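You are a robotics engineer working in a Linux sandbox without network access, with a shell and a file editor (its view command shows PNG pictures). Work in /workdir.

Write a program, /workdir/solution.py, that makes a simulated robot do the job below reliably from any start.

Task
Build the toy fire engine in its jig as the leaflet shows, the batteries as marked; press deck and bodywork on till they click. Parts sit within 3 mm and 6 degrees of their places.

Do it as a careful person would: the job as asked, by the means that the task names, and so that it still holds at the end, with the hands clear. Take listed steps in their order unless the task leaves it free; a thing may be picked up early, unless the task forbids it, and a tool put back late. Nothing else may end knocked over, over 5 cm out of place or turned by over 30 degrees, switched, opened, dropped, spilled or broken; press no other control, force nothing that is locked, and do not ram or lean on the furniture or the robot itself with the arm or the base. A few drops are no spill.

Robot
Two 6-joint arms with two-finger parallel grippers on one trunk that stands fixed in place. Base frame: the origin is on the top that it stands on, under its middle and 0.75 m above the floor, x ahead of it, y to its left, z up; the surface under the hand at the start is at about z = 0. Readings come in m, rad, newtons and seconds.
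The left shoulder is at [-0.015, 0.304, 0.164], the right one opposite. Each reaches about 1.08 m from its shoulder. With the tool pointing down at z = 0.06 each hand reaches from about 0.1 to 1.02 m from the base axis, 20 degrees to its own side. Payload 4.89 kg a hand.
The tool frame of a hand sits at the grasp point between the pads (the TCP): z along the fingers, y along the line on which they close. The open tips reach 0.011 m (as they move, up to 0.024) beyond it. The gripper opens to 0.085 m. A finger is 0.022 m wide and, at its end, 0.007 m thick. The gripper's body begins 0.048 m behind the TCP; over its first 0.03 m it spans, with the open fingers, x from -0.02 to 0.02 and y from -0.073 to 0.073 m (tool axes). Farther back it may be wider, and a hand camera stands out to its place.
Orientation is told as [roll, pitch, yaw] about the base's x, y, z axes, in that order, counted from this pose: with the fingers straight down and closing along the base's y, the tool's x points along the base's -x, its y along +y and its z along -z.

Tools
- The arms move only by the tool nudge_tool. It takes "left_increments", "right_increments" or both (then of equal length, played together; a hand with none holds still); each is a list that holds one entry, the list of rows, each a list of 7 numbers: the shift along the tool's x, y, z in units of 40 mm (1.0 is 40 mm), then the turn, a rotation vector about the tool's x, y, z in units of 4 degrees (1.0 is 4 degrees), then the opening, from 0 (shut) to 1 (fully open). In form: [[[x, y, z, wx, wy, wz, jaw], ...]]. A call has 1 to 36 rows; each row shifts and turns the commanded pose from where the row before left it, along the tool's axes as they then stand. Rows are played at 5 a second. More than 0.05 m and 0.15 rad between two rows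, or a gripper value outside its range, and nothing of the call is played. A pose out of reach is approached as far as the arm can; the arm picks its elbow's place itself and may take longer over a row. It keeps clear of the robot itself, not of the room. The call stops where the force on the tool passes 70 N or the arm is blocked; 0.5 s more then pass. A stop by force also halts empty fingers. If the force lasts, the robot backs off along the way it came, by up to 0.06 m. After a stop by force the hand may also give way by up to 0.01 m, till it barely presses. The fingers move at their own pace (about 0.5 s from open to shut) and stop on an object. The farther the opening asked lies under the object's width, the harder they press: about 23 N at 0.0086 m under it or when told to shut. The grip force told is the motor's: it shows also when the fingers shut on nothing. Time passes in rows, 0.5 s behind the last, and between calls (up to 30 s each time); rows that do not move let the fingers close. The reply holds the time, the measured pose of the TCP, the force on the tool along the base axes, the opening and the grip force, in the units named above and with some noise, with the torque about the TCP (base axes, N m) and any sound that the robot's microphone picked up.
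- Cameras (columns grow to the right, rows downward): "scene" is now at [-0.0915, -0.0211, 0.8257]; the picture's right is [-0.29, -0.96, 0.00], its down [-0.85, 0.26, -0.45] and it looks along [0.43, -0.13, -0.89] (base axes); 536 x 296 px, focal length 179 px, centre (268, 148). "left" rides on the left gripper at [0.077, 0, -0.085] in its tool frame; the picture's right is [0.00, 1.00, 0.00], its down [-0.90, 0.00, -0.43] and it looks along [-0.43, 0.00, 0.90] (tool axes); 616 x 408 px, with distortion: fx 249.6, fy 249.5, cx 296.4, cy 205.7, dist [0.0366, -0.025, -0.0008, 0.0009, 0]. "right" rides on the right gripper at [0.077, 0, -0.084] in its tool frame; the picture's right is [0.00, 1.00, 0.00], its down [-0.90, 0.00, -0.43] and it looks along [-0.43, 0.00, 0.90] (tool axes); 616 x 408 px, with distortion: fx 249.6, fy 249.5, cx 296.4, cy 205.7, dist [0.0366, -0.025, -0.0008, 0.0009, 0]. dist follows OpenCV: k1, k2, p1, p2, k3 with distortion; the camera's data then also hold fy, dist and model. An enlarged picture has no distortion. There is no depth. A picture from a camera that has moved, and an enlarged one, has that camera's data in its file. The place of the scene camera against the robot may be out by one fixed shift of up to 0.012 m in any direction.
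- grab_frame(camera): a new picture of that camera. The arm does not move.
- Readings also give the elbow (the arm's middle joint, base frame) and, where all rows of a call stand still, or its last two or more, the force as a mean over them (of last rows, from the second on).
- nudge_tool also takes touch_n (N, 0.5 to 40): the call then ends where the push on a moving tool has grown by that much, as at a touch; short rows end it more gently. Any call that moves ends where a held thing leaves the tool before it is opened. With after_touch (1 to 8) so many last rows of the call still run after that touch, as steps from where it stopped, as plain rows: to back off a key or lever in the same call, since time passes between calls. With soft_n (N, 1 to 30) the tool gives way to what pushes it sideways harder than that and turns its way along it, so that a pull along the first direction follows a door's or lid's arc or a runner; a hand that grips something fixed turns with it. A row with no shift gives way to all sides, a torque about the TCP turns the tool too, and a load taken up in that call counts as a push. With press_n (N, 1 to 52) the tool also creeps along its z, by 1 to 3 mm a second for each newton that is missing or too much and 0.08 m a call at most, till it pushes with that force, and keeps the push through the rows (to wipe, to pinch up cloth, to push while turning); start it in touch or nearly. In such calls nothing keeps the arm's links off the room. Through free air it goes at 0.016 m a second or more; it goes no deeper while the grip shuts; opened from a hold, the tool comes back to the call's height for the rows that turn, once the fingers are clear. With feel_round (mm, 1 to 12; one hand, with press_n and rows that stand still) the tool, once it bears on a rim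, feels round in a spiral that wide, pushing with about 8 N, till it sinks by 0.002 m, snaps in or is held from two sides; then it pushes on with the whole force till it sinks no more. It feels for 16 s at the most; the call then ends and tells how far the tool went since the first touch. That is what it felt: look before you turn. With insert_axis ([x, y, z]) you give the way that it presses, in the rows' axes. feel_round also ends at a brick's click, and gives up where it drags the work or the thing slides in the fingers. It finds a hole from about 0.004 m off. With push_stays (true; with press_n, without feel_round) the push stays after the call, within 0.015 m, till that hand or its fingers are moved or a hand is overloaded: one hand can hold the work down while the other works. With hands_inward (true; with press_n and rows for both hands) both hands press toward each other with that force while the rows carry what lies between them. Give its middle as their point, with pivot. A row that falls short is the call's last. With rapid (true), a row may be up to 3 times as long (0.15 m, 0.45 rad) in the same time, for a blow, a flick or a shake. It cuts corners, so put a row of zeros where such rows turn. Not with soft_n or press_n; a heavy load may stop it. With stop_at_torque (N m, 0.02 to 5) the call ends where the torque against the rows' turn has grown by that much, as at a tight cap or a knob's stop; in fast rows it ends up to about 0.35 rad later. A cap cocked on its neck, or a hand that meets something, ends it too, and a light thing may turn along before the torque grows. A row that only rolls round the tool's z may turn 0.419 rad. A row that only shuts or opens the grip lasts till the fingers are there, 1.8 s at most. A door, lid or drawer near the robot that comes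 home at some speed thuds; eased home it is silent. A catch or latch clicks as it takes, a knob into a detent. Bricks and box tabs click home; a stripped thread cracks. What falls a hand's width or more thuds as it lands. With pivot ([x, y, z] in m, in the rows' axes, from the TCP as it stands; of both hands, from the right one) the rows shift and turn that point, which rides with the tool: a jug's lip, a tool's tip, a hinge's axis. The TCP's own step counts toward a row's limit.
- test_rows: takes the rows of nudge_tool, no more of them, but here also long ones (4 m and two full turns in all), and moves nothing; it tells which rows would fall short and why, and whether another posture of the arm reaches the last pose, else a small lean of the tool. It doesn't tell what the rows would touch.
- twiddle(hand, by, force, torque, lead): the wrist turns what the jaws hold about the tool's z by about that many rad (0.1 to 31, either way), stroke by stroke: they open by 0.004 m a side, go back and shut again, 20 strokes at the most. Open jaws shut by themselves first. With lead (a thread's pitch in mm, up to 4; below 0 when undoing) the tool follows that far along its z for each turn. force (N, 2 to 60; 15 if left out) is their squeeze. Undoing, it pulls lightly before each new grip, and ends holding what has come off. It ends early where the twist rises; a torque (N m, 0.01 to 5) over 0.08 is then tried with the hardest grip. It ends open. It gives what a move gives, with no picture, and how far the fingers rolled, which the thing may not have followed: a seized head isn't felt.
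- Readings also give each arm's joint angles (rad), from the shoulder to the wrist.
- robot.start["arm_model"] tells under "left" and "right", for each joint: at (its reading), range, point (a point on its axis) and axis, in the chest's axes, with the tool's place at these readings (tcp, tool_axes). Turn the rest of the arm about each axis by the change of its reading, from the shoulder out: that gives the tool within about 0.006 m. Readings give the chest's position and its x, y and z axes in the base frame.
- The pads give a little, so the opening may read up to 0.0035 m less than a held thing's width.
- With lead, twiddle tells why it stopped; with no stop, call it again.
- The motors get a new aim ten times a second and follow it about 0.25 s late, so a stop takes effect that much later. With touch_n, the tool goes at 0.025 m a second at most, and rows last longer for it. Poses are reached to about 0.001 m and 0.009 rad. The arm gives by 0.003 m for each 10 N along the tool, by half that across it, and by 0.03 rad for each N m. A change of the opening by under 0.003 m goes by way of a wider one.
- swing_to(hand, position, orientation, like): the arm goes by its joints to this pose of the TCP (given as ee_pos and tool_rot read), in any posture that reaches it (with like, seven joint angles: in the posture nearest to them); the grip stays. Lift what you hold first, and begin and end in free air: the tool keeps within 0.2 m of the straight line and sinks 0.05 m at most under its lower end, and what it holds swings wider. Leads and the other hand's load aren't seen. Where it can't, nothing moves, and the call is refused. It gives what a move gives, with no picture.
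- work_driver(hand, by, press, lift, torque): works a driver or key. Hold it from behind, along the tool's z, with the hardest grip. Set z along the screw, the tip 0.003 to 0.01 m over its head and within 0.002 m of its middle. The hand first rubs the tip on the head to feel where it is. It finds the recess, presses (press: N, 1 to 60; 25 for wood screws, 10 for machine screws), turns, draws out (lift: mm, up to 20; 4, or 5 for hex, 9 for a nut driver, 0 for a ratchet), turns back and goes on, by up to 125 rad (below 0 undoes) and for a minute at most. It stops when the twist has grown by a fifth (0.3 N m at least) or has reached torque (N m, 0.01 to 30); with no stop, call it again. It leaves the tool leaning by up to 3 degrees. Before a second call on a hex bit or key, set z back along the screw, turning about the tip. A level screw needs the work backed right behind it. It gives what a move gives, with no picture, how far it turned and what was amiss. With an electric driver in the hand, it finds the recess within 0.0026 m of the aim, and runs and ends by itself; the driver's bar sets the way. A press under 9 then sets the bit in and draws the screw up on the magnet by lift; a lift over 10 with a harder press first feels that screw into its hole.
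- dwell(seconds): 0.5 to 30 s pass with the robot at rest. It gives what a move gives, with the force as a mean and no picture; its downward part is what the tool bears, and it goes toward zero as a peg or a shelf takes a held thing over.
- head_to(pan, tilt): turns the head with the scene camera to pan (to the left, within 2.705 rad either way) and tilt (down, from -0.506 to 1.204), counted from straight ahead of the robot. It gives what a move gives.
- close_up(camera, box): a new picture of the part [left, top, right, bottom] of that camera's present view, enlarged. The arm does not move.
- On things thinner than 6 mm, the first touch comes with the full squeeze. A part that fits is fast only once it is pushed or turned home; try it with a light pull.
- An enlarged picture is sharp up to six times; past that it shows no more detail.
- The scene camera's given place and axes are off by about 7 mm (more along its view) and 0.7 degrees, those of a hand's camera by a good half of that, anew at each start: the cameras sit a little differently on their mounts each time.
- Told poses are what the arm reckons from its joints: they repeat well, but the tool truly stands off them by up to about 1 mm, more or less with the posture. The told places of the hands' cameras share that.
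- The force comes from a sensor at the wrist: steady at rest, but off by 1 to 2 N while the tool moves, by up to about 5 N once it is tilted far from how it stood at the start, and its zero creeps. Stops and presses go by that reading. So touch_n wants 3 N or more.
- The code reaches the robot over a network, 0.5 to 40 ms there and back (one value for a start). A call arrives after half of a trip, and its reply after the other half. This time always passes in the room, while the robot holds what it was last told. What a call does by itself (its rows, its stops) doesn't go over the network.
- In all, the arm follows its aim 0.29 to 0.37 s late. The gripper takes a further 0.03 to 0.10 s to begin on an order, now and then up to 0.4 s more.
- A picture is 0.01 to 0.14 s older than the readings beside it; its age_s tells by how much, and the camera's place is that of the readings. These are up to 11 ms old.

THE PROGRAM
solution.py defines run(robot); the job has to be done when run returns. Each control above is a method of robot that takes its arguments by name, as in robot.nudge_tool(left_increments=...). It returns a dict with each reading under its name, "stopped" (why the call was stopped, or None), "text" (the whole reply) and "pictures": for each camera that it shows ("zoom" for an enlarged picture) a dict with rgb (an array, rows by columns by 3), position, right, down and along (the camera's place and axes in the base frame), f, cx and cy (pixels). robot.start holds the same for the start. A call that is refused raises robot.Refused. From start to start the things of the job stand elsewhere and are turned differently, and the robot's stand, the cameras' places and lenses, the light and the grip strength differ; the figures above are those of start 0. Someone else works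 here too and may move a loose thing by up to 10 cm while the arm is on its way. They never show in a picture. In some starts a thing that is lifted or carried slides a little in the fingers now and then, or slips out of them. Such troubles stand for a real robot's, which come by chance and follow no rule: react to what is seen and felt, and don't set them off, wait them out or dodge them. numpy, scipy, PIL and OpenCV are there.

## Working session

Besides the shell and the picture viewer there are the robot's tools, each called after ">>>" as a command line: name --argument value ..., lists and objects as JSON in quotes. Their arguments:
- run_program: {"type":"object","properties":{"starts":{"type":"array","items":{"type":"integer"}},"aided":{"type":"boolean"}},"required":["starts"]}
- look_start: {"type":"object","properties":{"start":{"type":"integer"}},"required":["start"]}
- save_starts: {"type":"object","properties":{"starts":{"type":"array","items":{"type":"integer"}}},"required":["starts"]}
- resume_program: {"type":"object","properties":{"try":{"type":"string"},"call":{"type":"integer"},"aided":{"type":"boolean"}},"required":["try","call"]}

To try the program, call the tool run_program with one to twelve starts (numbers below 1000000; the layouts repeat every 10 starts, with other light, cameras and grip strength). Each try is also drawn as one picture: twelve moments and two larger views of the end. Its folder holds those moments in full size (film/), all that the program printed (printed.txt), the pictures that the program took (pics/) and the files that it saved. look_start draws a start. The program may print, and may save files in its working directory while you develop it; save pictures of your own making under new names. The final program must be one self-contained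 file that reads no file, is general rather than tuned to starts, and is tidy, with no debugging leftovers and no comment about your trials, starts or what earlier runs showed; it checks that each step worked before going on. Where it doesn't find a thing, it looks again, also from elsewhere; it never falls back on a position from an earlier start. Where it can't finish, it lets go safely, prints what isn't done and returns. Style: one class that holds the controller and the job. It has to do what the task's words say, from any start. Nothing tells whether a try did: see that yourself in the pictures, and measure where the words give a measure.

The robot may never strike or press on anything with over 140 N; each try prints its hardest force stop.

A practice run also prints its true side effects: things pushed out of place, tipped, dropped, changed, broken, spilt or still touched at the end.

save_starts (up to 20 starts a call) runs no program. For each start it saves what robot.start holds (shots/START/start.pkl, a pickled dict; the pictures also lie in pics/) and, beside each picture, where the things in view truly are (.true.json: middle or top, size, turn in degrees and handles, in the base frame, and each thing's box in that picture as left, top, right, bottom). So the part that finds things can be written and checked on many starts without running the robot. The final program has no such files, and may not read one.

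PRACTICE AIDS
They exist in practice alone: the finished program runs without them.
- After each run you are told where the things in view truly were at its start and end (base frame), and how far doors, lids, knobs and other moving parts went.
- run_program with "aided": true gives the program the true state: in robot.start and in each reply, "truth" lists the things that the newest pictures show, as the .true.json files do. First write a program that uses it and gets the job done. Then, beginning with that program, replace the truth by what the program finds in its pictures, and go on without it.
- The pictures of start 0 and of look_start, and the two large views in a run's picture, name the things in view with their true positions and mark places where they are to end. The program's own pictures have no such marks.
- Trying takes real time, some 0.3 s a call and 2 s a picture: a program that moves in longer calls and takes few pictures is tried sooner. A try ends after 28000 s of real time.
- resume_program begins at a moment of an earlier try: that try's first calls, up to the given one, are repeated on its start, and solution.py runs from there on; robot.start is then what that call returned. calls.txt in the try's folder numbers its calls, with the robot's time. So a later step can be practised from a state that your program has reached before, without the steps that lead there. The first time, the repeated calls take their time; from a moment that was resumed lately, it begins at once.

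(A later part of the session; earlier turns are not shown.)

>>> run_program --starts '[251,211,260,261,262,263,264,265,266,267,268,269]'

```text
start 251: the program ran to its end; ended at 782 s after 523 calls; force stops 0; side effects: none; picture: runs/053_start251/film.png
truly, at the start (base frame, m): chassis middle [0.243, 0.03, 0.015], turned -92.0 degrees; wheel axle middle [0.407, 0.214, 0.022], turned 132.0 degrees; wheel axle middle [0.065, -0.119, 0.022], turned 117.0 degrees; wheel axle middle [0.164, -0.221, 0.022], turned -177.0 degrees; drive gearbox middle [0.365, -0.238, 0.011], turned -97.0 degrees; penlight battery middle [0.439, -0.085, 0.012], turned 2.0 degrees; penlight battery middle [0.441, -0.131, 0.012], turned 2.0 degrees; bench seat middle [0.164, -0.115, 0.017], turned -45.0 degrees; hose reel middle [0.321, -0.098, 0.01], turned -9.0 degrees; hose reel middle [0.342, -0.382, 0.01], turned 64.0 degrees; deck middle [0.171, -0.688, 0.018], turned -48.0 degrees; cab middle [0.353, -0.702, 0.029], turned 52.0 degrees; light bar middle [0.104, -0.288, 0.008], turned 31.0 degrees; tank body middle [0.365, -0.492, 0.029], turned 92.0 degrees; turntable middle [0.404, -0.345, 0.012], turned 131.0 degrees; ladder middle [0.48, -0.621, 0.006], turned -68.0 degrees
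truly, at the end (base frame, m): chassis middle [0.275, -0.28, 0.037], turned -90.0 degrees; wheel axle middle [0.276, -0.238, 0.034], turned 90.0 degrees; wheel axle middle [0.276, -0.166, 0.034], turned 90.0 degrees; wheel axle middle [0.276, -0.38, 0.034], turned 90.0 degrees; drive gearbox middle [0.276, -0.309, 0.037], turned -90.0 degrees; penlight battery middle [0.29, -0.202, 0.033], turned -90.0 degrees; penlight battery middle [0.261, -0.203, 0.033], turned 90.0 degrees; bench seat middle [0.276, -0.368, 0.076], turned -90.0 degrees; hose reel middle [0.29, -0.169, 0.062], turned -69.0 degrees; hose reel middle [0.261, -0.169, 0.062], turned 34.0 degrees; deck middle [0.275, -0.283, 0.049], turned -90.0 degrees; cab middle [0.275, -0.379, 0.081], turned -90.0 degrees; light bar middle [0.275, -0.392, 0.112], turned 90.0 degrees; tank body middle [0.275, -0.273, 0.081], turned -90.0 degrees; turntable middle [0.275, -0.223, 0.108], turned -90.0 degrees; ladder middle [0.275, -0.291, 0.116], turned -90.0 degrees
The fire engine is built.

start 211: the program ran to its end; ended at 725 s after 468 calls; force stops 0; side effects: none; picture: runs/053_start211/film.png
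truly, at the start (base frame, m): chassis middle [0.243, 0.03, 0.015], turned -92.0 degrees; wheel axle middle [0.407, 0.214, 0.022], turned 132.0 degrees; wheel axle middle [0.065, -0.119, 0.022], turned 117.0 degrees; wheel axle middle [0.164, -0.221, 0.022], turned -177.0 degrees; drive gearbox middle [0.365, -0.238, 0.011], turned -97.0 degrees; penlight battery middle [0.439, -0.085, 0.012], turned 2.0 degrees; penlight battery middle [0.441, -0.131, 0.012], turned 2.0 degrees; bench seat middle [0.164, -0.115, 0.017], turned -45.0 degrees; hose reel middle [0.321, -0.098, 0.01], turned -9.0 degrees; hose reel middle [0.342, -0.382, 0.01], turned 64.0 degrees; deck middle [0.171, -0.688, 0.018], turned -48.0 degrees; cab middle [0.354, -0.702, 0.029], turned 52.0 degrees; light bar middle [0.104, -0.288, 0.008], turned 31.0 degrees; tank body middle [0.365, -0.492, 0.029], turned 92.0 degrees; turntable middle [0.404, -0.345, 0.012], turned 131.0 degrees; ladder middle [0.48, -0.621, 0.006], turned -68.0 degrees
truly, at the end (base frame, m): chassis middle [0.276, -0.281, 0.037], turned -90.0 degrees; wheel axle middle [0.277, -0.239, 0.034], turned 90.0 degrees; wheel axle middle [0.276, -0.167, 0.034], turned 90.0 degrees; wheel axle middle [0.276, -0.38, 0.034], turned 90.0 degrees; drive gearbox middle [0.276, -0.31, 0.037], turned -90.0 degrees; penlight battery middle [0.29, -0.203, 0.033], turned -90.0 degrees; penlight battery middle [0.261, -0.204, 0.033], turned 90.0 degrees; bench seat middle [0.275, -0.369, 0.076], turned -90.0 degrees; hose reel middle [0.291, -0.17, 0.062], turned -69.0 degrees; hose reel middle [0.261, -0.17, 0.062], turned 95.0 degrees; deck middle [0.276, -0.284, 0.049], turned -90.0 degrees; cab middle [0.276, -0.38, 0.081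], turned -90.0 degrees; light bar middle [0.276, -0.393, 0.112], turned 91.0 degrees; tank body middle [0.276, -0.274, 0.081], turned -90.0 degrees; turntable middle [0.276, -0.224, 0.108], turned -91.0 degrees; ladder middle [0.275, -0.292, 0.116], turned -90.0 degrees
The fire engine is built.

start 260: the program ran to its end; ended at 822 s after 525 calls; force stops 0; side effects: none; picture: runs/053_start260/film.png
truly, at the start (base frame, m): chassis middle [0.155, 0.008, 0.015], turned 69.0 degrees; wheel axle middle [0.243, 0.228, 0.022], turned -3.0 degrees; wheel axle middle [0.35, 0.201, 0.022], turned -94.0 degrees; wheel axle middle [0.387, -0.299, 0.022], turned 50.0 degrees; drive gearbox middle [0.09, -0.241, 0.011], turned -31.0 degrees; penlight battery middle [0.447, -0.113, 0.012], turned 1.0 degrees; penlight battery middle [0.449, -0.159, 0.012], turned 1.0 degrees; bench seat middle [0.425, -0.448, 0.017], turned 2.0 degrees; hose reel middle [0.466, -0.288, 0.01], turned -73.0 degrees; hose reel middle [0.283, -0.052, 0.01], turned 94.0 degrees; deck middle [0.154, -0.565, 0.018], turned -4.0 degrees; cab middle [0.395, -0.755, 0.029], turned 7.0 degrees; light bar middle [0.515, -0.542, 0.008], turned -149.0 degrees; tank body middle [0.365, -0.592, 0.029], turned 88.0 degrees; turntable middle [0.456, -0.381, 0.012], turned -90.0 degrees; ladder middle [0.45, -0.59, 0.006], turned -98.0 degrees
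truly, at the end (base frame, m): chassis middle [0.275, -0.279, 0.037], turned -90.0 degrees; wheel axle middle [0.274, -0.38, 0.034], turned -90.0 degrees; wheel axle middle [0.276, -0.237, 0.034], turned -90.0 degrees; wheel axle middle [0.276, -0.165, 0.034], turned 90.0 degrees; drive gearbox middle [0.275, -0.309, 0.037], turned -90.0 degrees; penlight battery middle [0.29, -0.202, 0.033], turned -90.0 degrees; penlight battery middle [0.262, -0.201, 0.033], turned 90.0 degrees; bench seat middle [0.274, -0.368, 0.076], turned -91.0 degrees; hose reel middle [0.262, -0.168, 0.062], turned -43.0 degrees; hose reel middle [0.29, -0.169, 0.062], turned 63.0 degrees; deck middle [0.275, -0.282, 0.049], turned -90.0 degrees; cab middle [0.274, -0.378, 0.081], turned -90.0 degrees; light bar middle [0.274, -0.391, 0.112], turned -90.0 degrees; tank body middle [0.275, -0.272, 0.081], turned -91.0 degrees; turntable middle [0.276, -0.223, 0.108], turned -91.0 degrees; ladder middle [0.275, -0.291, 0.116], turned -91.0 degrees
The fire engine is built.

start 261: the program ran to its end; ended at 720 s after 464 calls; force stops 0; side effects: none; picture: runs/053_start261/film.png
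truly, at the start (base frame, m): chassis middle [0.243, 0.03, 0.015], turned -92.0 degrees; wheel axle middle [0.407, 0.214, 0.022], turned 132.0 degrees; wheel axle middle [0.065, -0.119, 0.022], turned 117.0 degrees; wheel axle middle [0.164, -0.221, 0.022], turned -177.0 degrees; drive gearbox middle [0.365, -0.238, 0.011], turned -97.0 degrees; penlight battery middle [0.439, -0.085, 0.012], turned 2.0 degrees; penlight battery middle [0.441, -0.131, 0.012], turned 2.0 degrees; bench seat middle [0.164, -0.115, 0.017], turned -45.0 degrees; hose reel middle [0.321, -0.098, 0.01], turned -9.0 degrees; hose reel middle [0.342, -0.382, 0.01], turned 64.0 degrees; deck middle [0.171, -0.688, 0.018], turned -48.0 degrees; cab middle [0.353, -0.702, 0.029], turned 52.0 degrees; light bar middle [0.104, -0.288, 0.008], turned 31.0 degrees; tank body middle [0.365, -0.492, 0.029], turned 92.0 degrees; turntable middle [0.404, -0.345, 0.012], turned 131.0 degrees; ladder middle [0.48, -0.621, 0.006], turned -68.0 degrees
truly, at the end (base frame, m): chassis middle [0.275, -0.28, 0.037], turned -90.0 degrees; wheel axle middle [0.275, -0.238, 0.034], turned 90.0 degrees; wheel axle middle [0.275, -0.166, 0.034], turned 91.0 degrees; wheel axle middle [0.276, -0.38, 0.034], turned 90.0 degrees; drive gearbox middle [0.276, -0.309, 0.037], turned -90.0 degrees; penlight battery middle [0.289, -0.202, 0.033], turned -90.0 degrees; penlight battery middle [0.262, -0.203, 0.033], turned 90.0 degrees; hose reel middle [0.289, -0.169, 0.062], turned -69.0 degrees; hose reel middle [0.26, -0.169, 0.062], turned 94.0 degrees; deck middle [0.275, -0.283, 0.049], turned -90.0 degrees; cab middle [0.276, -0.379, 0.081], turned -90.0 degrees; light bar middle [0.276, -0.392, 0.112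], turned 90.0 degrees; tank body middle [0.275, -0.273, 0.081], turned -90.0 degrees; turntable middle [0.275, -0.223, 0.108], turned -89.0 degrees; ladder middle [0.276, -0.291, 0.116], turned -89.0 degrees; carton of ladders middle [0.65, -0.72, 0.055], turned -92.0 degrees
The fire engine is built.

start 262: the program ran to its end; ended at 634 s after 420 calls; force stops 0; side effects: none; picture: runs/053_start262/film.png
truly, at the start (base frame, m): chassis middle [0.112, -0.178, 0.015], turned 42.0 degrees; wheel axle middle [0.372, -0.437, 0.022], turned -143.0 degrees; wheel axle middle [0.486, -0.217, 0.022], turned -164.0 degrees; drive gearbox middle [0.419, -0.566, 0.011], turned 105.0 degrees; penlight battery middle [0.468, -0.415, 0.012], turned -8.0 degrees; penlight battery middle [0.462, -0.461, 0.012], turned -8.0 degrees; bench seat middle [0.483, -0.734, 0.017], turned 84.0 degrees; hose reel middle [0.454, -0.314, 0.01], turned -12.0 degrees; hose reel middle [0.487, -0.838, 0.01], turned 109.0 degrees; cab middle [0.352, -0.983, 0.029], turned -103.0 degrees; light bar middle [0.489, -0.621, 0.008], turned 113.0 degrees; tank body middle [0.274, -0.823, 0.029], turned -123.0 degrees; turntable middle [0.353, -0.685, 0.012], turned 16.0 degrees; ladder middle [0.414, -0.833, 0.006], turned -97.0 degrees; carton of wheels middle [0.64, -0.16, 0.075], turned -89.0 degrees; battery rest middle [0.465, -0.438, 0.004], turned -98.0 degrees
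truly, at the end (base frame, m): chassis middle [0.275, -0.581, 0.037], turned -90.0 degrees; wheel axle middle [0.275, -0.538, 0.034], turned 90.0 degrees; wheel axle middle [0.275, -0.681, 0.034], turned -90.0 degrees; wheel axle middle [0.276, -0.466, 0.034], turned 90.0 degrees; drive gearbox middle [0.275, -0.609, 0.037], turned -90.0 degrees; penlight battery middle [0.289, -0.504, 0.033], turned -90.0 degrees; penlight battery middle [0.262, -0.503, 0.033], turned 90.0 degrees; hose reel middle [0.29, -0.47, 0.062], turned -42.0 degrees; hose reel middle [0.261, -0.47, 0.062], turned 138.0 degrees; deck middle [0.275, -0.584, 0.049], turned -90.0 degrees; cab middle [0.274, -0.68, 0.081], turned -91.0 degrees; light bar middle [0.274, -0.693, 0.112], turned 90.0 degrees; tank body middle [0.275, -0.574, 0.081], turned -90.0 degrees; turntable middle [0.275, -0.524, 0.108], turned -90.0 degrees; ladder middle [0.275, -0.592, 0.116], turned -90.0 degrees; leaflet middle [0.629, -0.58, 0.133], turned -90.0 degrees
The fire engine is built.

start 263: the program ran to its end; ended at 682 s after 434 calls; force stops 0; side effects: none; picture: runs/053_start263/film.png
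truly, at the start (base frame, m): chassis middle [0.262, 0.386, 0.015], turned -82.0 degrees; wheel axle middle [0.508, 0.48, 0.022], turned 18.0 degrees; wheel axle middle [0.041, 0.25, 0.022], turned -146.0 degrees; wheel axle middle [0.061, 0.125, 0.022], turned 77.0 degrees; drive gearbox middle [0.376, 0.102, 0.011], turned -89.0 degrees; penlight battery middle [0.463, 0.204, 0.012], turned 8.0 degrees; penlight battery middle [0.469, 0.158, 0.012], turned 8.0 degrees; bench seat middle [0.085, 0.026, 0.017], turned -8.0 degrees; hose reel middle [0.555, 0.275, 0.01], turned 172.0 degrees; hose reel middle [0.521, -0.338, 0.01], turned 98.0 degrees; deck middle [0.223, -0.346, 0.018], turned -106.0 degrees; cab middle [0.479, -0.456, 0.029], turned -49.0 degrees; light bar middle [0.29, -0.167, 0.008], turned -95.0 degrees; tank body middle [0.428, -0.225, 0.029], turned -79.0 degrees; turntable middle [0.192, -0.033, 0.012], turned -40.0 degrees; ladder middle [0.42, -0.1, 0.006], turned -169.0 degrees
truly, at the end (base frame, m): chassis middle [0.275, 0.02, 0.037], turned -90.0 degrees; wheel axle middle [0.275, 0.063, 0.034], turned -90.0 degrees; wheel axle middle [0.275, -0.08, 0.034], turned -90.0 degrees; wheel axle middle [0.275, 0.134, 0.034], turned 90.0 degrees; drive gearbox middle [0.275, -0.009, 0.037], turned -90.0 degrees; penlight battery middle [0.29, 0.098, 0.033], turned -90.0 degrees; penlight battery middle [0.261, 0.098, 0.033], turned 90.0 degrees; hose reel middle [0.261, 0.131, 0.062], turned 173.0 degrees; hose reel middle [0.29, 0.131, 0.062], turned 128.0 degrees; deck middle [0.275, 0.017, 0.049], turned -90.0 degrees; cab middle [0.275, -0.079, 0.081], turned -90.0 degrees; light bar middle [0.275, -0.092, 0.112], turned -90.0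 degrees; tank body middle [0.275, 0.027, 0.081], turned -90.0 degrees; turntable middle [0.275, 0.077, 0.108], turned -90.0 degrees; ladder middle [0.275, 0.009, 0.116], turned -90.0 degrees; hand brush middle [0.4, -0.77, 0.049], turned -86.0 degrees
The fire engine is built.

start 264: the program ran to its end; ended at 749 s after 469 calls; force stops 0; side effects: none; picture: runs/053_start264/film.png
truly, at the start (base frame, m): chassis middle [0.179, 0.112, 0.015], turned 78.0 degrees; wheel axle middle [0.259, 0.176, 0.022], turned -12.0 degrees; wheel axle middle [0.453, 0.227, 0.022], turned -55.0 degrees; wheel axle middle [0.374, -0.092, 0.022], turned 177.0 degrees; drive gearbox middle [0.16, -0.119, 0.011], turned 85.0 degrees; penlight battery middle [0.46, -0.107, 0.012], turned -6.0 degrees; penlight battery middle [0.455, -0.153, 0.012], turned -6.0 degrees; bench seat middle [0.468, -0.616, 0.017], turned 167.0 degrees; hose reel middle [0.21, -0.262, 0.01], turned -176.0 degrees; hose reel middle [0.46, 0.018, 0.01], turned 165.0 degrees; deck middle [0.354, -0.63, 0.018], turned -84.0 degrees; cab middle [0.413, -0.356, 0.029], turned 37.0 degrees; light bar middle [0.384, -0.273, 0.008], turned -99.0 degrees; tank body middle [0.086, -0.622, 0.029], turned 111.0 degrees; turntable middle [0.446, -0.713, 0.012], turned -110.0 degrees; ladder middle [0.488, -0.383, 0.006], turned -90.0 degrees
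truly, at the end (base frame, m): chassis middle [0.275, -0.281, 0.037], turned -90.0 degrees; wheel axle middle [0.275, -0.239, 0.034], turned -90.0 degrees; wheel axle middle [0.275, -0.167, 0.034], turned -90.0 degrees; wheel axle middle [0.276, -0.38, 0.034], turned 90.0 degrees; drive gearbox middle [0.276, -0.31, 0.037], turned -90.0 degrees; penlight battery middle [0.261, -0.203, 0.033], turned 91.0 degrees; penlight battery middle [0.29, -0.203, 0.033], turned -90.0 degrees; bench seat middle [0.275, -0.368, 0.076], turned -90.0 degrees; hose reel middle [0.26, -0.17, 0.062], turned -175.0 degrees; hose reel middle [0.289, -0.169, 0.062], turned 136.0 degrees; deck middle [0.275, -0.284, 0.049], turned -90.0 degrees; cab middle [0.276, -0.38, 0.081], turned -90.0 degrees; light bar middle [0.276, -0.393, 0.112], turned -89.0 degrees; tank body middle [0.275, -0.274, 0.081], turned -90.0 degrees; turntable middle [0.275, -0.224, 0.108], turned -89.0 degrees; ladder middle [0.276, -0.292, 0.116], turned -89.0 degrees
The fire engine is built.

start 265: the program ran to its end; ended at 635 s after 425 calls; force stops 0; side effects: none; picture: runs/053_start265/film.png
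truly, at the start (base frame, m): chassis middle [0.21, 0.343, 0.015], turned 70.0 degrees; wheel axle middle [0.343, 0.608, 0.024], turned -149.0 degrees; wheel axle middle [0.461, 0.58, 0.022], turned -89.0 degrees; wheel axle middle [0.404, 0.414, 0.024], turned 6.0 degrees; drive gearbox middle [0.349, 0.257, 0.011], turned 109.0 degrees; penlight battery middle [0.433, 0.258, 0.012], turned -5.0 degrees; penlight battery middle [0.429, 0.211, 0.012], turned -5.0 degrees; bench seat middle [0.381, 0.087, 0.017], turned 38.0 degrees; hose reel middle [0.434, 0.013, 0.01], turned -74.0 degrees; hose reel middle [0.202, -0.033, 0.01], turned -51.0 degrees; deck middle [0.129, -0.143, 0.018], turned -93.0 degrees; cab middle [0.293, -0.369, 0.029], turned -83.0 degrees; light bar middle [0.188, 0.176, 0.008], turned 83.0 degrees; tank body middle [0.289, -0.166, 0.029], turned -118.0 degrees; turntable middle [0.51, -0.176, 0.012], turned 180.0 degrees; ladder middle [0.41, -0.136, 0.006], turned -72.0 degrees
truly, at the end (base frame, m): chassis middle [0.275, 0.121, 0.037], turned -90.0 degrees; wheel axle middle [0.276, 0.163, 0.034], turned 90.0 degrees; wheel axle middle [0.276, 0.02, 0.034], turned 90.0 degrees; wheel axle middle [0.274, 0.234, 0.034], turned 90.0 degrees; drive gearbox middle [0.276, 0.092, 0.037], turned -90.0 degrees; penlight battery middle [0.289, 0.199, 0.033], turned -89.0 degrees; penlight battery middle [0.261, 0.198, 0.033], turned 90.0 degrees; bench seat middle [0.276, 0.033, 0.076], turned -90.0 degrees; hose reel middle [0.29, 0.232, 0.062], turned -44.0 degrees; hose reel middle [0.26, 0.231, 0.062], turned -50.0 degrees; deck middle [0.275, 0.118, 0.049], turned -90.0 degrees; cab middle [0.276, 0.022, 0.081], turned -89.0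 degrees; light bar middle [0.276, 0.009, 0.112], turned 91.0 degrees; tank body middle [0.275, 0.128, 0.081], turned -90.0 degrees; turntable middle [0.275, 0.178, 0.108], turned -90.0 degrees; ladder middle [0.275, 0.11, 0.116], turned -90.0 degrees
The fire engine is built.

start 266: the program ran to its end; ended at 672 s after 418 calls; force stops 0; side effects: none; picture: runs/053_start266/film.png
truly, at the start (base frame, m): chassis middle [0.164, -0.119, 0.015], turned 68.0 degrees; wheel axle middle [0.488, 0.113, 0.022], turned 67.0 degrees; wheel axle middle [0.22, 0.107, 0.022], turned 79.0 degrees; wheel axle middle [0.461, -0.002, 0.022], turned 170.0 degrees; drive gearbox middle [0.355, -0.168, 0.011], turned -82.0 degrees; penlight battery middle [0.467, -0.139, 0.012], turned -3.0 degrees; penlight battery middle [0.465, -0.185, 0.012], turned -3.0 degrees; bench seat middle [0.459, -0.37, 0.017], turned -60.0 degrees; hose reel middle [0.401, -0.331, 0.01], turned -103.0 degrees; hose reel middle [0.342, -0.305, 0.01], turned -19.0 degrees; deck middle [0.252, -0.614, 0.018], turned 86.0 degrees; cab middle [0.148, -0.607, 0.029], turned 67.0 degrees; light bar middle [0.48, -0.46, 0.008], turned -131.0 degrees; tank body middle [0.381, -0.585, 0.029], turned 47.0 degrees; turntable middle [0.408, -0.459, 0.012], turned 139.0 degrees; ladder middle [0.191, -0.378, 0.006], turned 84.0 degrees
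truly, at the end (base frame, m): chassis middle [0.275, -0.28, 0.037], turned -90.0 degrees; wheel axle middle [0.275, -0.167, 0.034], turned 89.0 degrees; wheel axle middle [0.275, -0.239, 0.034], turned 90.0 degrees; wheel axle middle [0.275, -0.381, 0.034], turned 90.0 degrees; drive gearbox middle [0.275, -0.31, 0.037], turned -90.0 degrees; penlight battery middle [0.29, -0.203, 0.033], turned -90.0 degrees; penlight battery middle [0.261, -0.203, 0.033], turned 90.0 degrees; bench seat middle [0.276, -0.369, 0.076], turned -90.0 degrees; hose reel middle [0.29, -0.17, 0.062], turned -73.0 degrees; hose reel middle [0.26, -0.169, 0.062], turned -19.0 degrees; deck middle [0.275, -0.283, 0.049], turned -90.0 degrees; cab middle [0.276, -0.379, 0.081], turned -90.0 degrees; light bar middle [0.276, -0.392, 0.112], turned -90.0 degrees; tank body middle [0.275, -0.273, 0.081], turned -90.0 degrees; turntable middle [0.275, -0.223, 0.108], turned -90.0 degrees; ladder middle [0.275, -0.291, 0.116], turned -90.0 degrees
The fire engine is built.

start 267: the program ran to its end; ended at 768 s after 464 calls; force stops 0; side effects: none; picture: runs/053_start267/film.png
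truly, at the start (base frame, m): chassis middle [0.136, -0.215, 0.015], turned -11.0 degrees; wheel axle middle [0.201, -0.012, 0.022], turned 58.0 degrees; wheel axle middle [0.438, -0.011, 0.022], turned -118.0 degrees; wheel axle middle [0.349, -0.255, 0.024], turned -5.0 degrees; drive gearbox middle [0.478, -0.157, 0.011], turned 119.0 degrees; penlight battery middle [0.43, -0.41, 0.012], turned 24.0 degrees; penlight battery middle [0.448, -0.452, 0.012], turned 24.0 degrees; bench seat middle [0.204, -0.525, 0.017], turned -10.0 degrees; hose reel middle [0.518, -0.729, 0.01], turned 25.0 degrees; hose reel middle [0.208, -0.703, 0.01], turned 167.0 degrees; cab middle [0.395, -0.604, 0.029], turned -176.0 degrees; light bar middle [0.414, -0.331, 0.008], turned -78.0 degrees; tank body middle [0.359, -0.746, 0.029], turned -61.0 degrees; turntable middle [0.46, -0.747, 0.012], turned 69.0 degrees; ladder middle [0.277, -0.912, 0.006], turned -22.0 degrees; carton of wheels middle [0.64, -0.06, 0.075], turned -89.0 degrees
truly, at the end (base frame, m): chassis middle [0.276, -0.481, 0.037], turned -90.0 degrees; wheel axle middle [0.276, -0.439, 0.034], turned -90.0 degrees; wheel axle middle [0.276, -0.58, 0.034], turned 90.0 degrees; wheel axle middle [0.277, -0.367, 0.034], turned -90.0 degrees; drive gearbox middle [0.276, -0.51, 0.037], turned -90.0 degrees; penlight battery middle [0.29, -0.404, 0.033], turned -90.0 degrees; penlight battery middle [0.262, -0.403, 0.033], turned 90.0 degrees; hose reel middle [0.262, -0.37, 0.062], turned 174.0 degrees; hose reel middle [0.291, -0.37, 0.062], turned -133.0 degrees; deck middle [0.276, -0.484, 0.049], turned -90.0 degrees; cab middle [0.275, -0.58, 0.081], turned -90.0 degrees; light bar middle [0.275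, -0.593, 0.112], turned -90.0 degrees; tank body middle [0.276, -0.474, 0.081], turned -90.0 degrees; turntable middle [0.276, -0.424, 0.108], turned -90.0 degrees; ladder middle [0.276, -0.492, 0.116], turned -90.0 degrees; leaflet middle [0.607, -0.473, 0.133], turned -92.0 degrees
The fire engine is built.

start 268: the program ran to its end; ended at 728 s after 452 calls; force stops 0; side effects: none; picture: runs/053_start268/film.png
truly, at the start (base frame, m): chassis middle [0.165, 0.004, 0.015], turned 82.0 degrees; wheel axle middle [0.232, 0.224, 0.022], turned -89.0 degrees; wheel axle middle [0.313, -0.027, 0.024], turned 160.0 degrees; wheel axle middle [0.491, 0.124, 0.022], turned -141.0 degrees; drive gearbox middle [0.368, -0.178, 0.011], turned -76.0 degrees; penlight battery middle [0.47, -0.147, 0.012], turned 12.0 degrees; penlight battery middle [0.48, -0.192, 0.012], turned 12.0 degrees; bench seat middle [0.196, -0.243, 0.017], turned 90.0 degrees; hose reel middle [0.43, -0.33, 0.01], turned -117.0 degrees; hose reel middle [0.404, -0.084, 0.01], turned -11.0 degrees; deck middle [0.147, -0.622, 0.018], turned 134.0 degrees; light bar middle [0.355, -0.293, 0.008], turned -44.0 degrees; tank body middle [0.522, -0.508, 0.029], turned 2.0 degrees; turntable middle [0.381, -0.407, 0.012], turned 173.0 degrees; ladder middle [0.113, -0.272, 0.006], turned 112.0 degrees; leaflet middle [0.624, -0.21, 0.133], turned -91.0 degrees
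truly, at the end (base frame, m): chassis middle [0.275, -0.281, 0.037], turned -90.0 degrees; wheel axle middle [0.276, -0.166, 0.034], turned -90.0 degrees; wheel axle middle [0.275, -0.381, 0.034], turned 90.0 degrees; wheel axle middle [0.275, -0.239, 0.034], turned -90.0 degrees; drive gearbox middle [0.276, -0.31, 0.037], turned -90.0 degrees; penlight battery middle [0.29, -0.203, 0.033], turned -90.0 degrees; penlight battery middle [0.262, -0.204, 0.033], turned 90.0 degrees; bench seat middle [0.276, -0.369, 0.076], turned -90.0 degrees; hose reel middle [0.29, -0.17, 0.062], turned -87.0 degrees; hose reel middle [0.261, -0.169, 0.062], turned -11.0 degrees; deck middle [0.275, -0.284, 0.049], turned -90.0 degrees; cab middle [0.276, -0.38, 0.081], turned -90.0 degrees; light bar middle [0.276, -0.393, 0.112], turned -90.0 degrees; tank body middle [0.275, -0.274, 0.081], turned -90.0 degrees; turntable middle [0.275, -0.224, 0.108], turned -91.0 degrees; ladder middle [0.276, -0.292, 0.116], turned -90.0 degrees
The fire engine is built.

start 269: the program ran to its end; ended at 723 s after 481 calls; force stops 0; side effects: none; picture: runs/053_start269/film.png
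truly, at the start (base frame, m): chassis middle [0.097, -0.224, 0.015], turned -150.0 degrees; wheel axle middle [0.309, -0.108, 0.022], turned 96.0 degrees; wheel axle middle [0.47, -0.197, 0.022], turned 60.0 degrees; wheel axle middle [0.23, -0.313, 0.022], turned -40.0 degrees; drive gearbox middle [0.385, -0.518, 0.011], turned -101.0 degrees; penlight battery middle [0.472, -0.393, 0.012], turned 3.0 degrees; penlight battery middle [0.475, -0.439, 0.012], turned 3.0 degrees; bench seat middle [0.511, -0.29, 0.017], turned 159.0 degrees; hose reel middle [0.149, -0.598, 0.01], turned -118.0 degrees; hose reel middle [0.345, -0.709, 0.01], turned -9.0 degrees; deck middle [0.255, -0.876, 0.018], turned -89.0 degrees; cab middle [0.446, -0.997, 0.029], turned 155.0 degrees; tank body middle [0.344, -0.863, 0.029], turned -90.0 degrees; turntable middle [0.479, -0.593, 0.012], turned -69.0 degrees; ladder middle [0.483, -0.866, 0.006], turned -145.0 degrees; motor cap middle [0.355, 0.085, 0.008], turned -90.0 degrees
truly, at the end (base frame, m): chassis middle [0.274, -0.58, 0.037], turned -90.0 degrees; wheel axle middle [0.275, -0.538, 0.034], turned -90.0 degrees; wheel axle middle [0.274, -0.466, 0.034], turned -91.0 degrees; wheel axle middle [0.273, -0.68, 0.034], turned -90.0 degrees; drive gearbox middle [0.274, -0.609, 0.037], turned -90.0 degrees; penlight battery middle [0.289, -0.504, 0.033], turned -90.0 degrees; penlight battery middle [0.261, -0.503, 0.033], turned 90.0 degrees; bench seat middle [0.274, -0.669, 0.076], turned -90.0 degrees; hose reel middle [0.26, -0.47, 0.062], turned -58.0 degrees; hose reel middle [0.289, -0.469, 0.062], turned -10.0 degrees; deck middle [0.274, -0.583, 0.049], turned -90.0 degrees; cab middle [0.274, -0.679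, 0.081], turned -90.0 degrees; light bar middle [0.274, -0.692, 0.112], turned -90.0 degrees; tank body middle [0.274, -0.573, 0.081], turned -90.0 degrees; turntable middle [0.275, -0.523, 0.108], turned -90.0 degrees; ladder middle [0.274, -0.591, 0.116], turned -90.0 degrees
The fire engine is built.
```

```bash
cd /workdir && cat /tmp/mont.py; cat /tmp/refind.py; ls runs/053_start261 runs/053_start261/film; ls runs/053_start261/pics | wc -l; head -5 runs/053_start261/calls.txt
```

```text
import sys,glob,cv2,numpy as np,os
d=sys.argv[1]; a=float(sys.argv[2]); b=float(sys.argv[3]); out=sys.argv[4]
fs=sorted(f for f in glob.glob(d+'/pics/*.png') if 'zoom' in f)
fs=fs[int(a*len(fs)):int(b*len(fs))]
ims=[]
for f in fs:
    im=cv2.resize(cv2.imread(f),(210,140)); cv2.putText(im,os.path.basename(f)[:3],(2,14),0,.5,(0,255,255),1); ims.append(im)
while len(ims)%6: ims.append(np.zeros_like(ims[0]))
cv2.imwrite(out,np.vstack([np.hstack(ims[i:i+6]) for i in range(0,len(ims),6)]))
import glob,os,cv2,numpy as np,sys
rows=[]
for s,k in [(250,441),(251,153),(251,277),(253,306),(254,380),(256,260),(259,118)]:
    L=[l.split() for l in open(f'runs/051_start{s}/calls.txt')]
    pics=[f for f in sorted(glob.glob(f'runs/051_start{s}/pics/*.png')) if not os.path.basename(f).startswith('000')]
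    pc=[i+1 for i,l in enumerate(L) if l[-1] in('grab_frame','close_up')]
    assert len(pc)==len(pics),(len(pc),len(pics))
    j=pc.index(k); e=j
    while 'zoom' not in pics[e]: e+=1
    sel=[j-2,j-1,j,e,e+1,e+3]
    ims=[]
    for i in sel:
        im=cv2.resize(cv2.imread(pics[min(i,len(pics)-1)]),(270,180),interpolation=cv2.INTER_AREA); im=(255*(im/255.)**.75).astype(np.uint8)
        cv2.putText(im,f'{s} c{pc[min(i,len(pc)-1)]}',(2,14),0,.5,(0,255,255),1); ims.append(im)
    rows.append(np.hstack(ims))
cv2.imwrite('/tmp/m.png',np.vstack(rows))
runs/053_start261:
calls.txt
film
film.png
pics
printed.txt
solution.py

runs/053_start261/film:
00_0s.png
01_30s.png
02_79s.png
03_115s.png
04_161s.png
05_210s.png
06_249s.png
07_315s.png
08_398s.png
09_494s.png
10_584s.png
11_720s.png
186
1 4.9 s nudge_tool
2 4.9 s test_rows
3 7.4 s nudge_tool
4 7.4 s grab_frame
5 11.2 s nudge_tool
```

View /workdir/runs/053_start261/film.png

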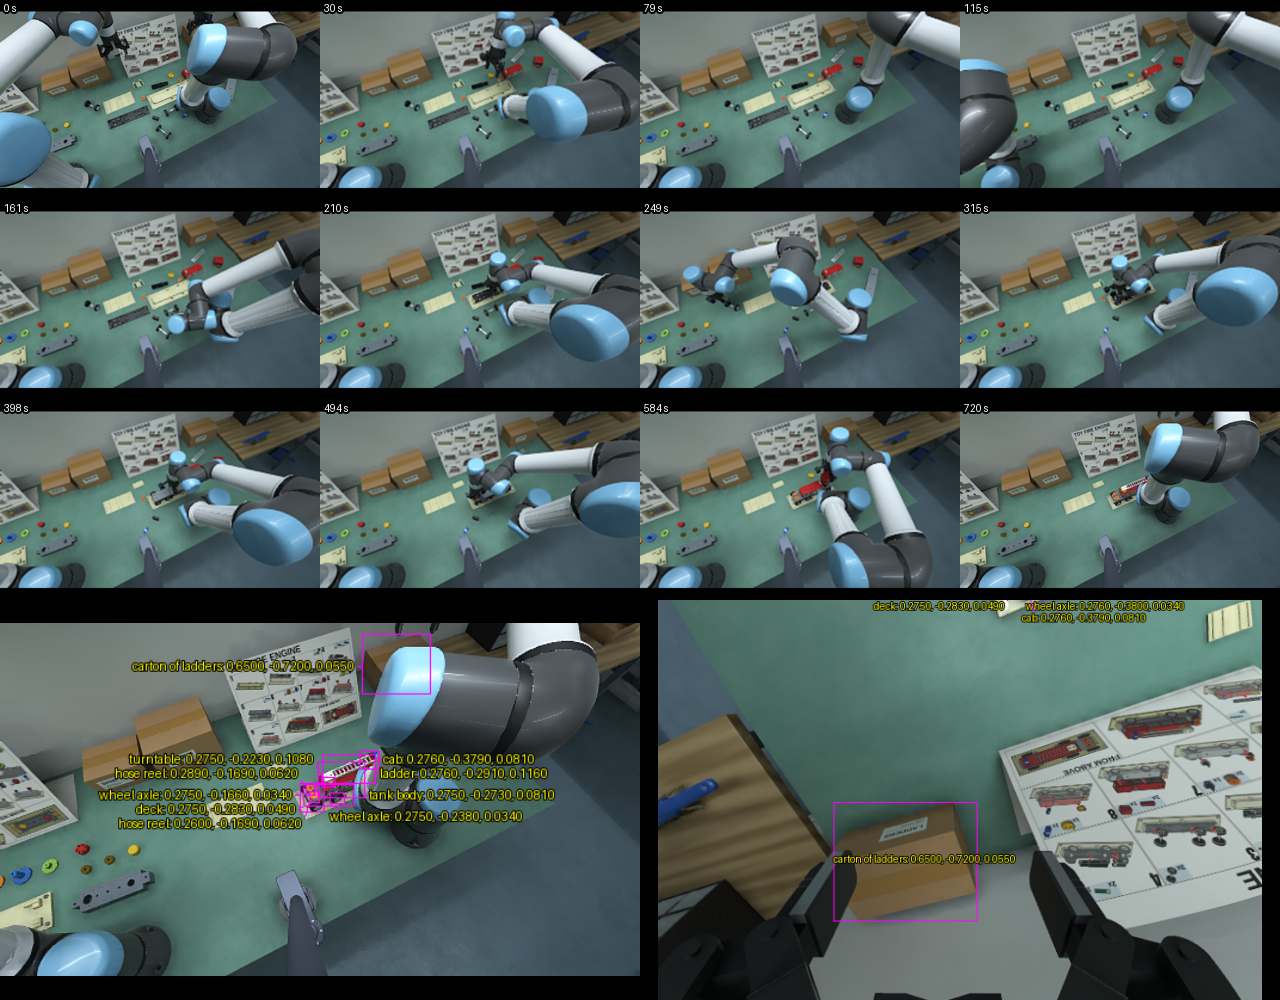

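```bash
cd /workdir && for s in 261 262 263 267; do python /tmp/mont.py runs/053_start$s .66 .82 /tmp/s$s.png; done; python - <<'E'
import cv2,numpy as np
ims=[cv2.imread(f'/tmp/s{s}.png') for s in (261,262,263,267)]
print([i.shape for i in ims])
out=[]
for s,i in zip((261,262,263,267),ims):
    i=(255*(i/255.)**.75).astype(np.uint8); cv2.putText(i,str(s),(60,14),0,.6,(255,0,255),2); out.append(i)
cv2.imwrite('/tmp/m1.png',np.vstack(out[:2])); cv2.imwrite('/tmp/m2.png',np.vstack(out[2:]))
E
python - <<'E'
for s in [251,211]+list(range(260,270)):
    L=[l.split() for l in open(f'/workdir/runs/053_start{s}/calls.txt')]
    g=[int(l[0]) for l in L if l[-1]=='grab_frame']
    groups=[[g[0]]]
    for k in g[1:]:
        if k-groups[-1][-1]<=9: groups[-1].append(k)
        else: groups.append([k])
    print(s,[(x[0],x[-1],len(x)) for x in groups], repr(open(f'/workdir/runs/053_start{s}/printed.txt').read()))
E
```

```text
[(420, 1260, 3), (280, 1260, 3), (280, 1260, 3), (280, 1260, 3)]
251 [(4, 4, 1), (23, 47, 9), (66, 66, 1), (139, 145, 3), (251, 257, 3)] 'The fire engine is built.\n'
211 [(4, 4, 1), (23, 35, 5), (59, 65, 3)] 'The fire engine is built.\n'
260 [(4, 4, 1), (23, 35, 5), (104, 110, 3), (257, 265, 3)] 'The fire engine is built.\n'
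261 [(4, 4, 1), (23, 35, 5), (59, 65, 3)] 'The fire engine is built.\n'
262 [(4, 4, 1), (23, 35, 5)] 'The fire engine is built.\n'
263 [(4, 4, 1), (23, 32, 4), (51, 67, 6)] 'The fire engine is built.\n'
264 [(4, 4, 1), (23, 35, 5), (87, 90, 2), (109, 109, 1)] 'The fire engine is built.\n'
265 [(4, 4, 1), (23, 32, 4), (52, 52, 1)] 'The fire engine is built.\n'
266 [(4, 4, 1), (23, 35, 5)] 'The fire engine is built.\n'
267 [(4, 4, 1), (23, 35, 5)] 'The fire engine is built.\n'
268 [(5, 5, 1), (24, 36, 5)] 'The fire engine is built.\n'
269 [(4, 4, 1), (23, 35, 5), (175, 181, 3)] 'The fire engine is built.\n'
```

View /tmp/m1.png

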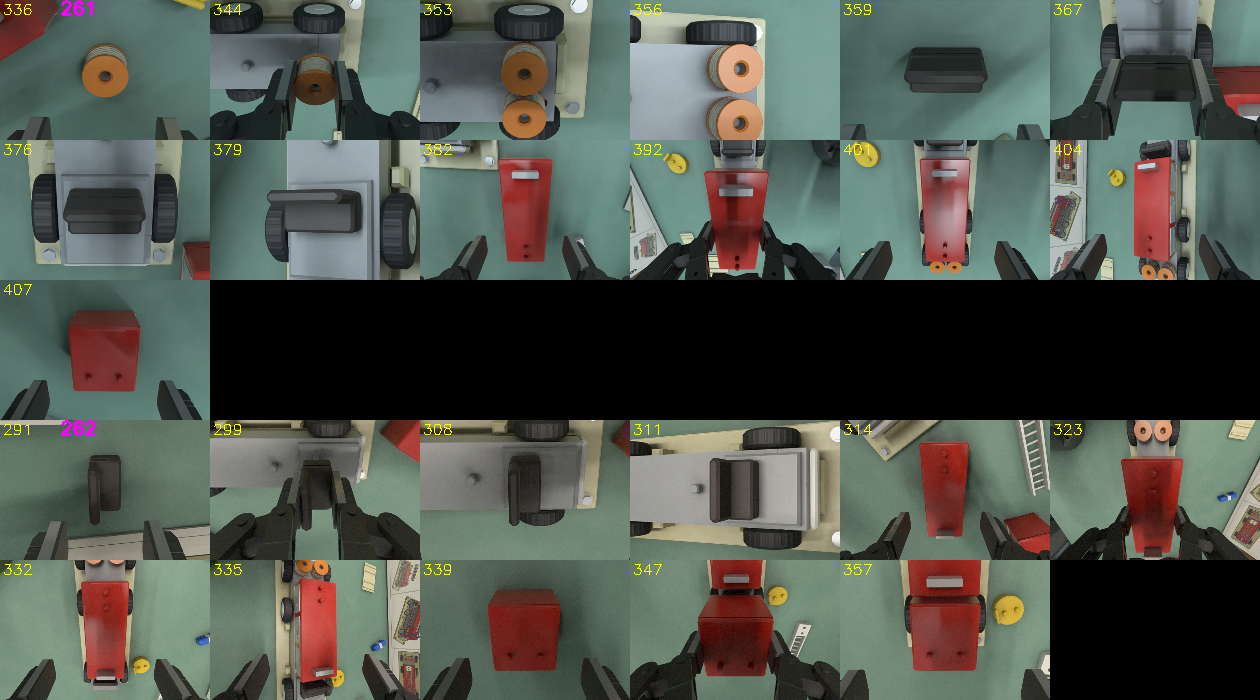

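View /tmp/m2.png

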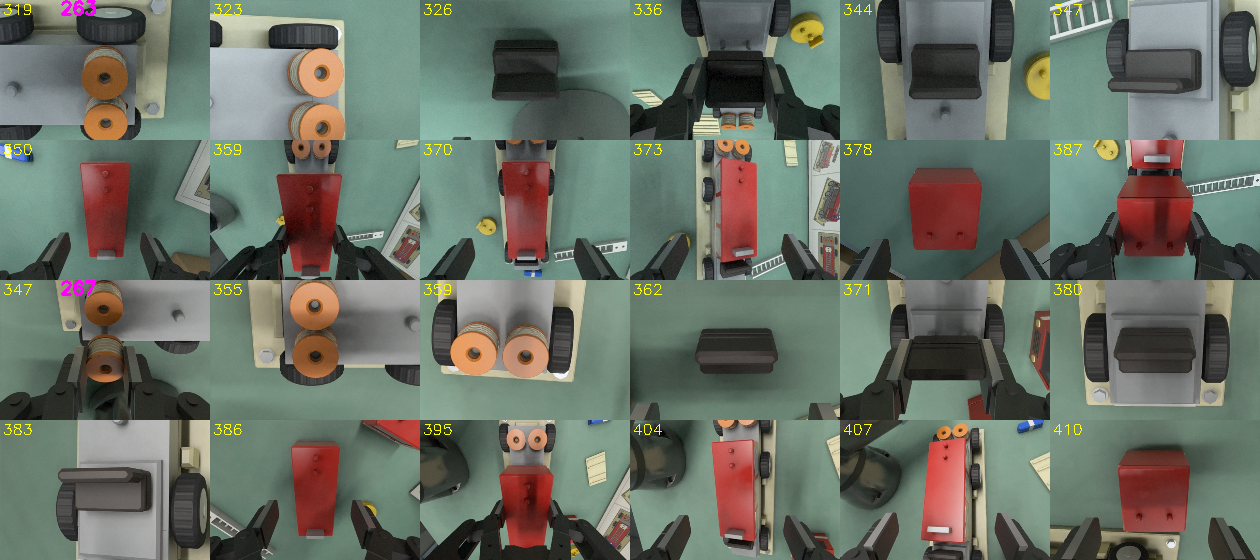

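```bash
cd /workdir && cat > /tmp/refind2.py <<'E'
import glob,os,cv2,numpy as np,sys
rows=[]
for s,k in [(251,139),(251,251),(260,104),(260,257),(269,175),(264,87)]:
    L=[l.split() for l in open(f'runs/053_start{s}/calls.txt')]
    pics=[f for f in sorted(glob.glob(f'runs/053_start{s}/pics/*.png')) if not os.path.basename(f).startswith('000')]
    pc=[i+1 for i,l in enumerate(L) if l[-1] in('grab_frame','close_up')]
    assert len(pc)==len(pics),(len(pc),len(pics))
    j=pc.index(k); e=j
    while 'zoom' not in pics[e]: e+=1
    sel=[j-3,j-2,j-1,j,e,e+1]
    ims=[]
    for i in sel:
        im=cv2.resize(cv2.imread(pics[min(i,len(pics)-1)]),(270,180),interpolation=cv2.INTER_AREA); im=(255*(im/255.)**.75).astype(np.uint8)
        cv2.putText(im,f'{s} c{pc[min(i,len(pc)-1)]}',(2,14),0,.5,(0,255,255),1); ims.append(im)
    rows.append(np.hstack(ims))
cv2.imwrite('/tmp/m.png',np.vstack(rows))
E
python /tmp/refind2.py
```

```text
(no output)
```

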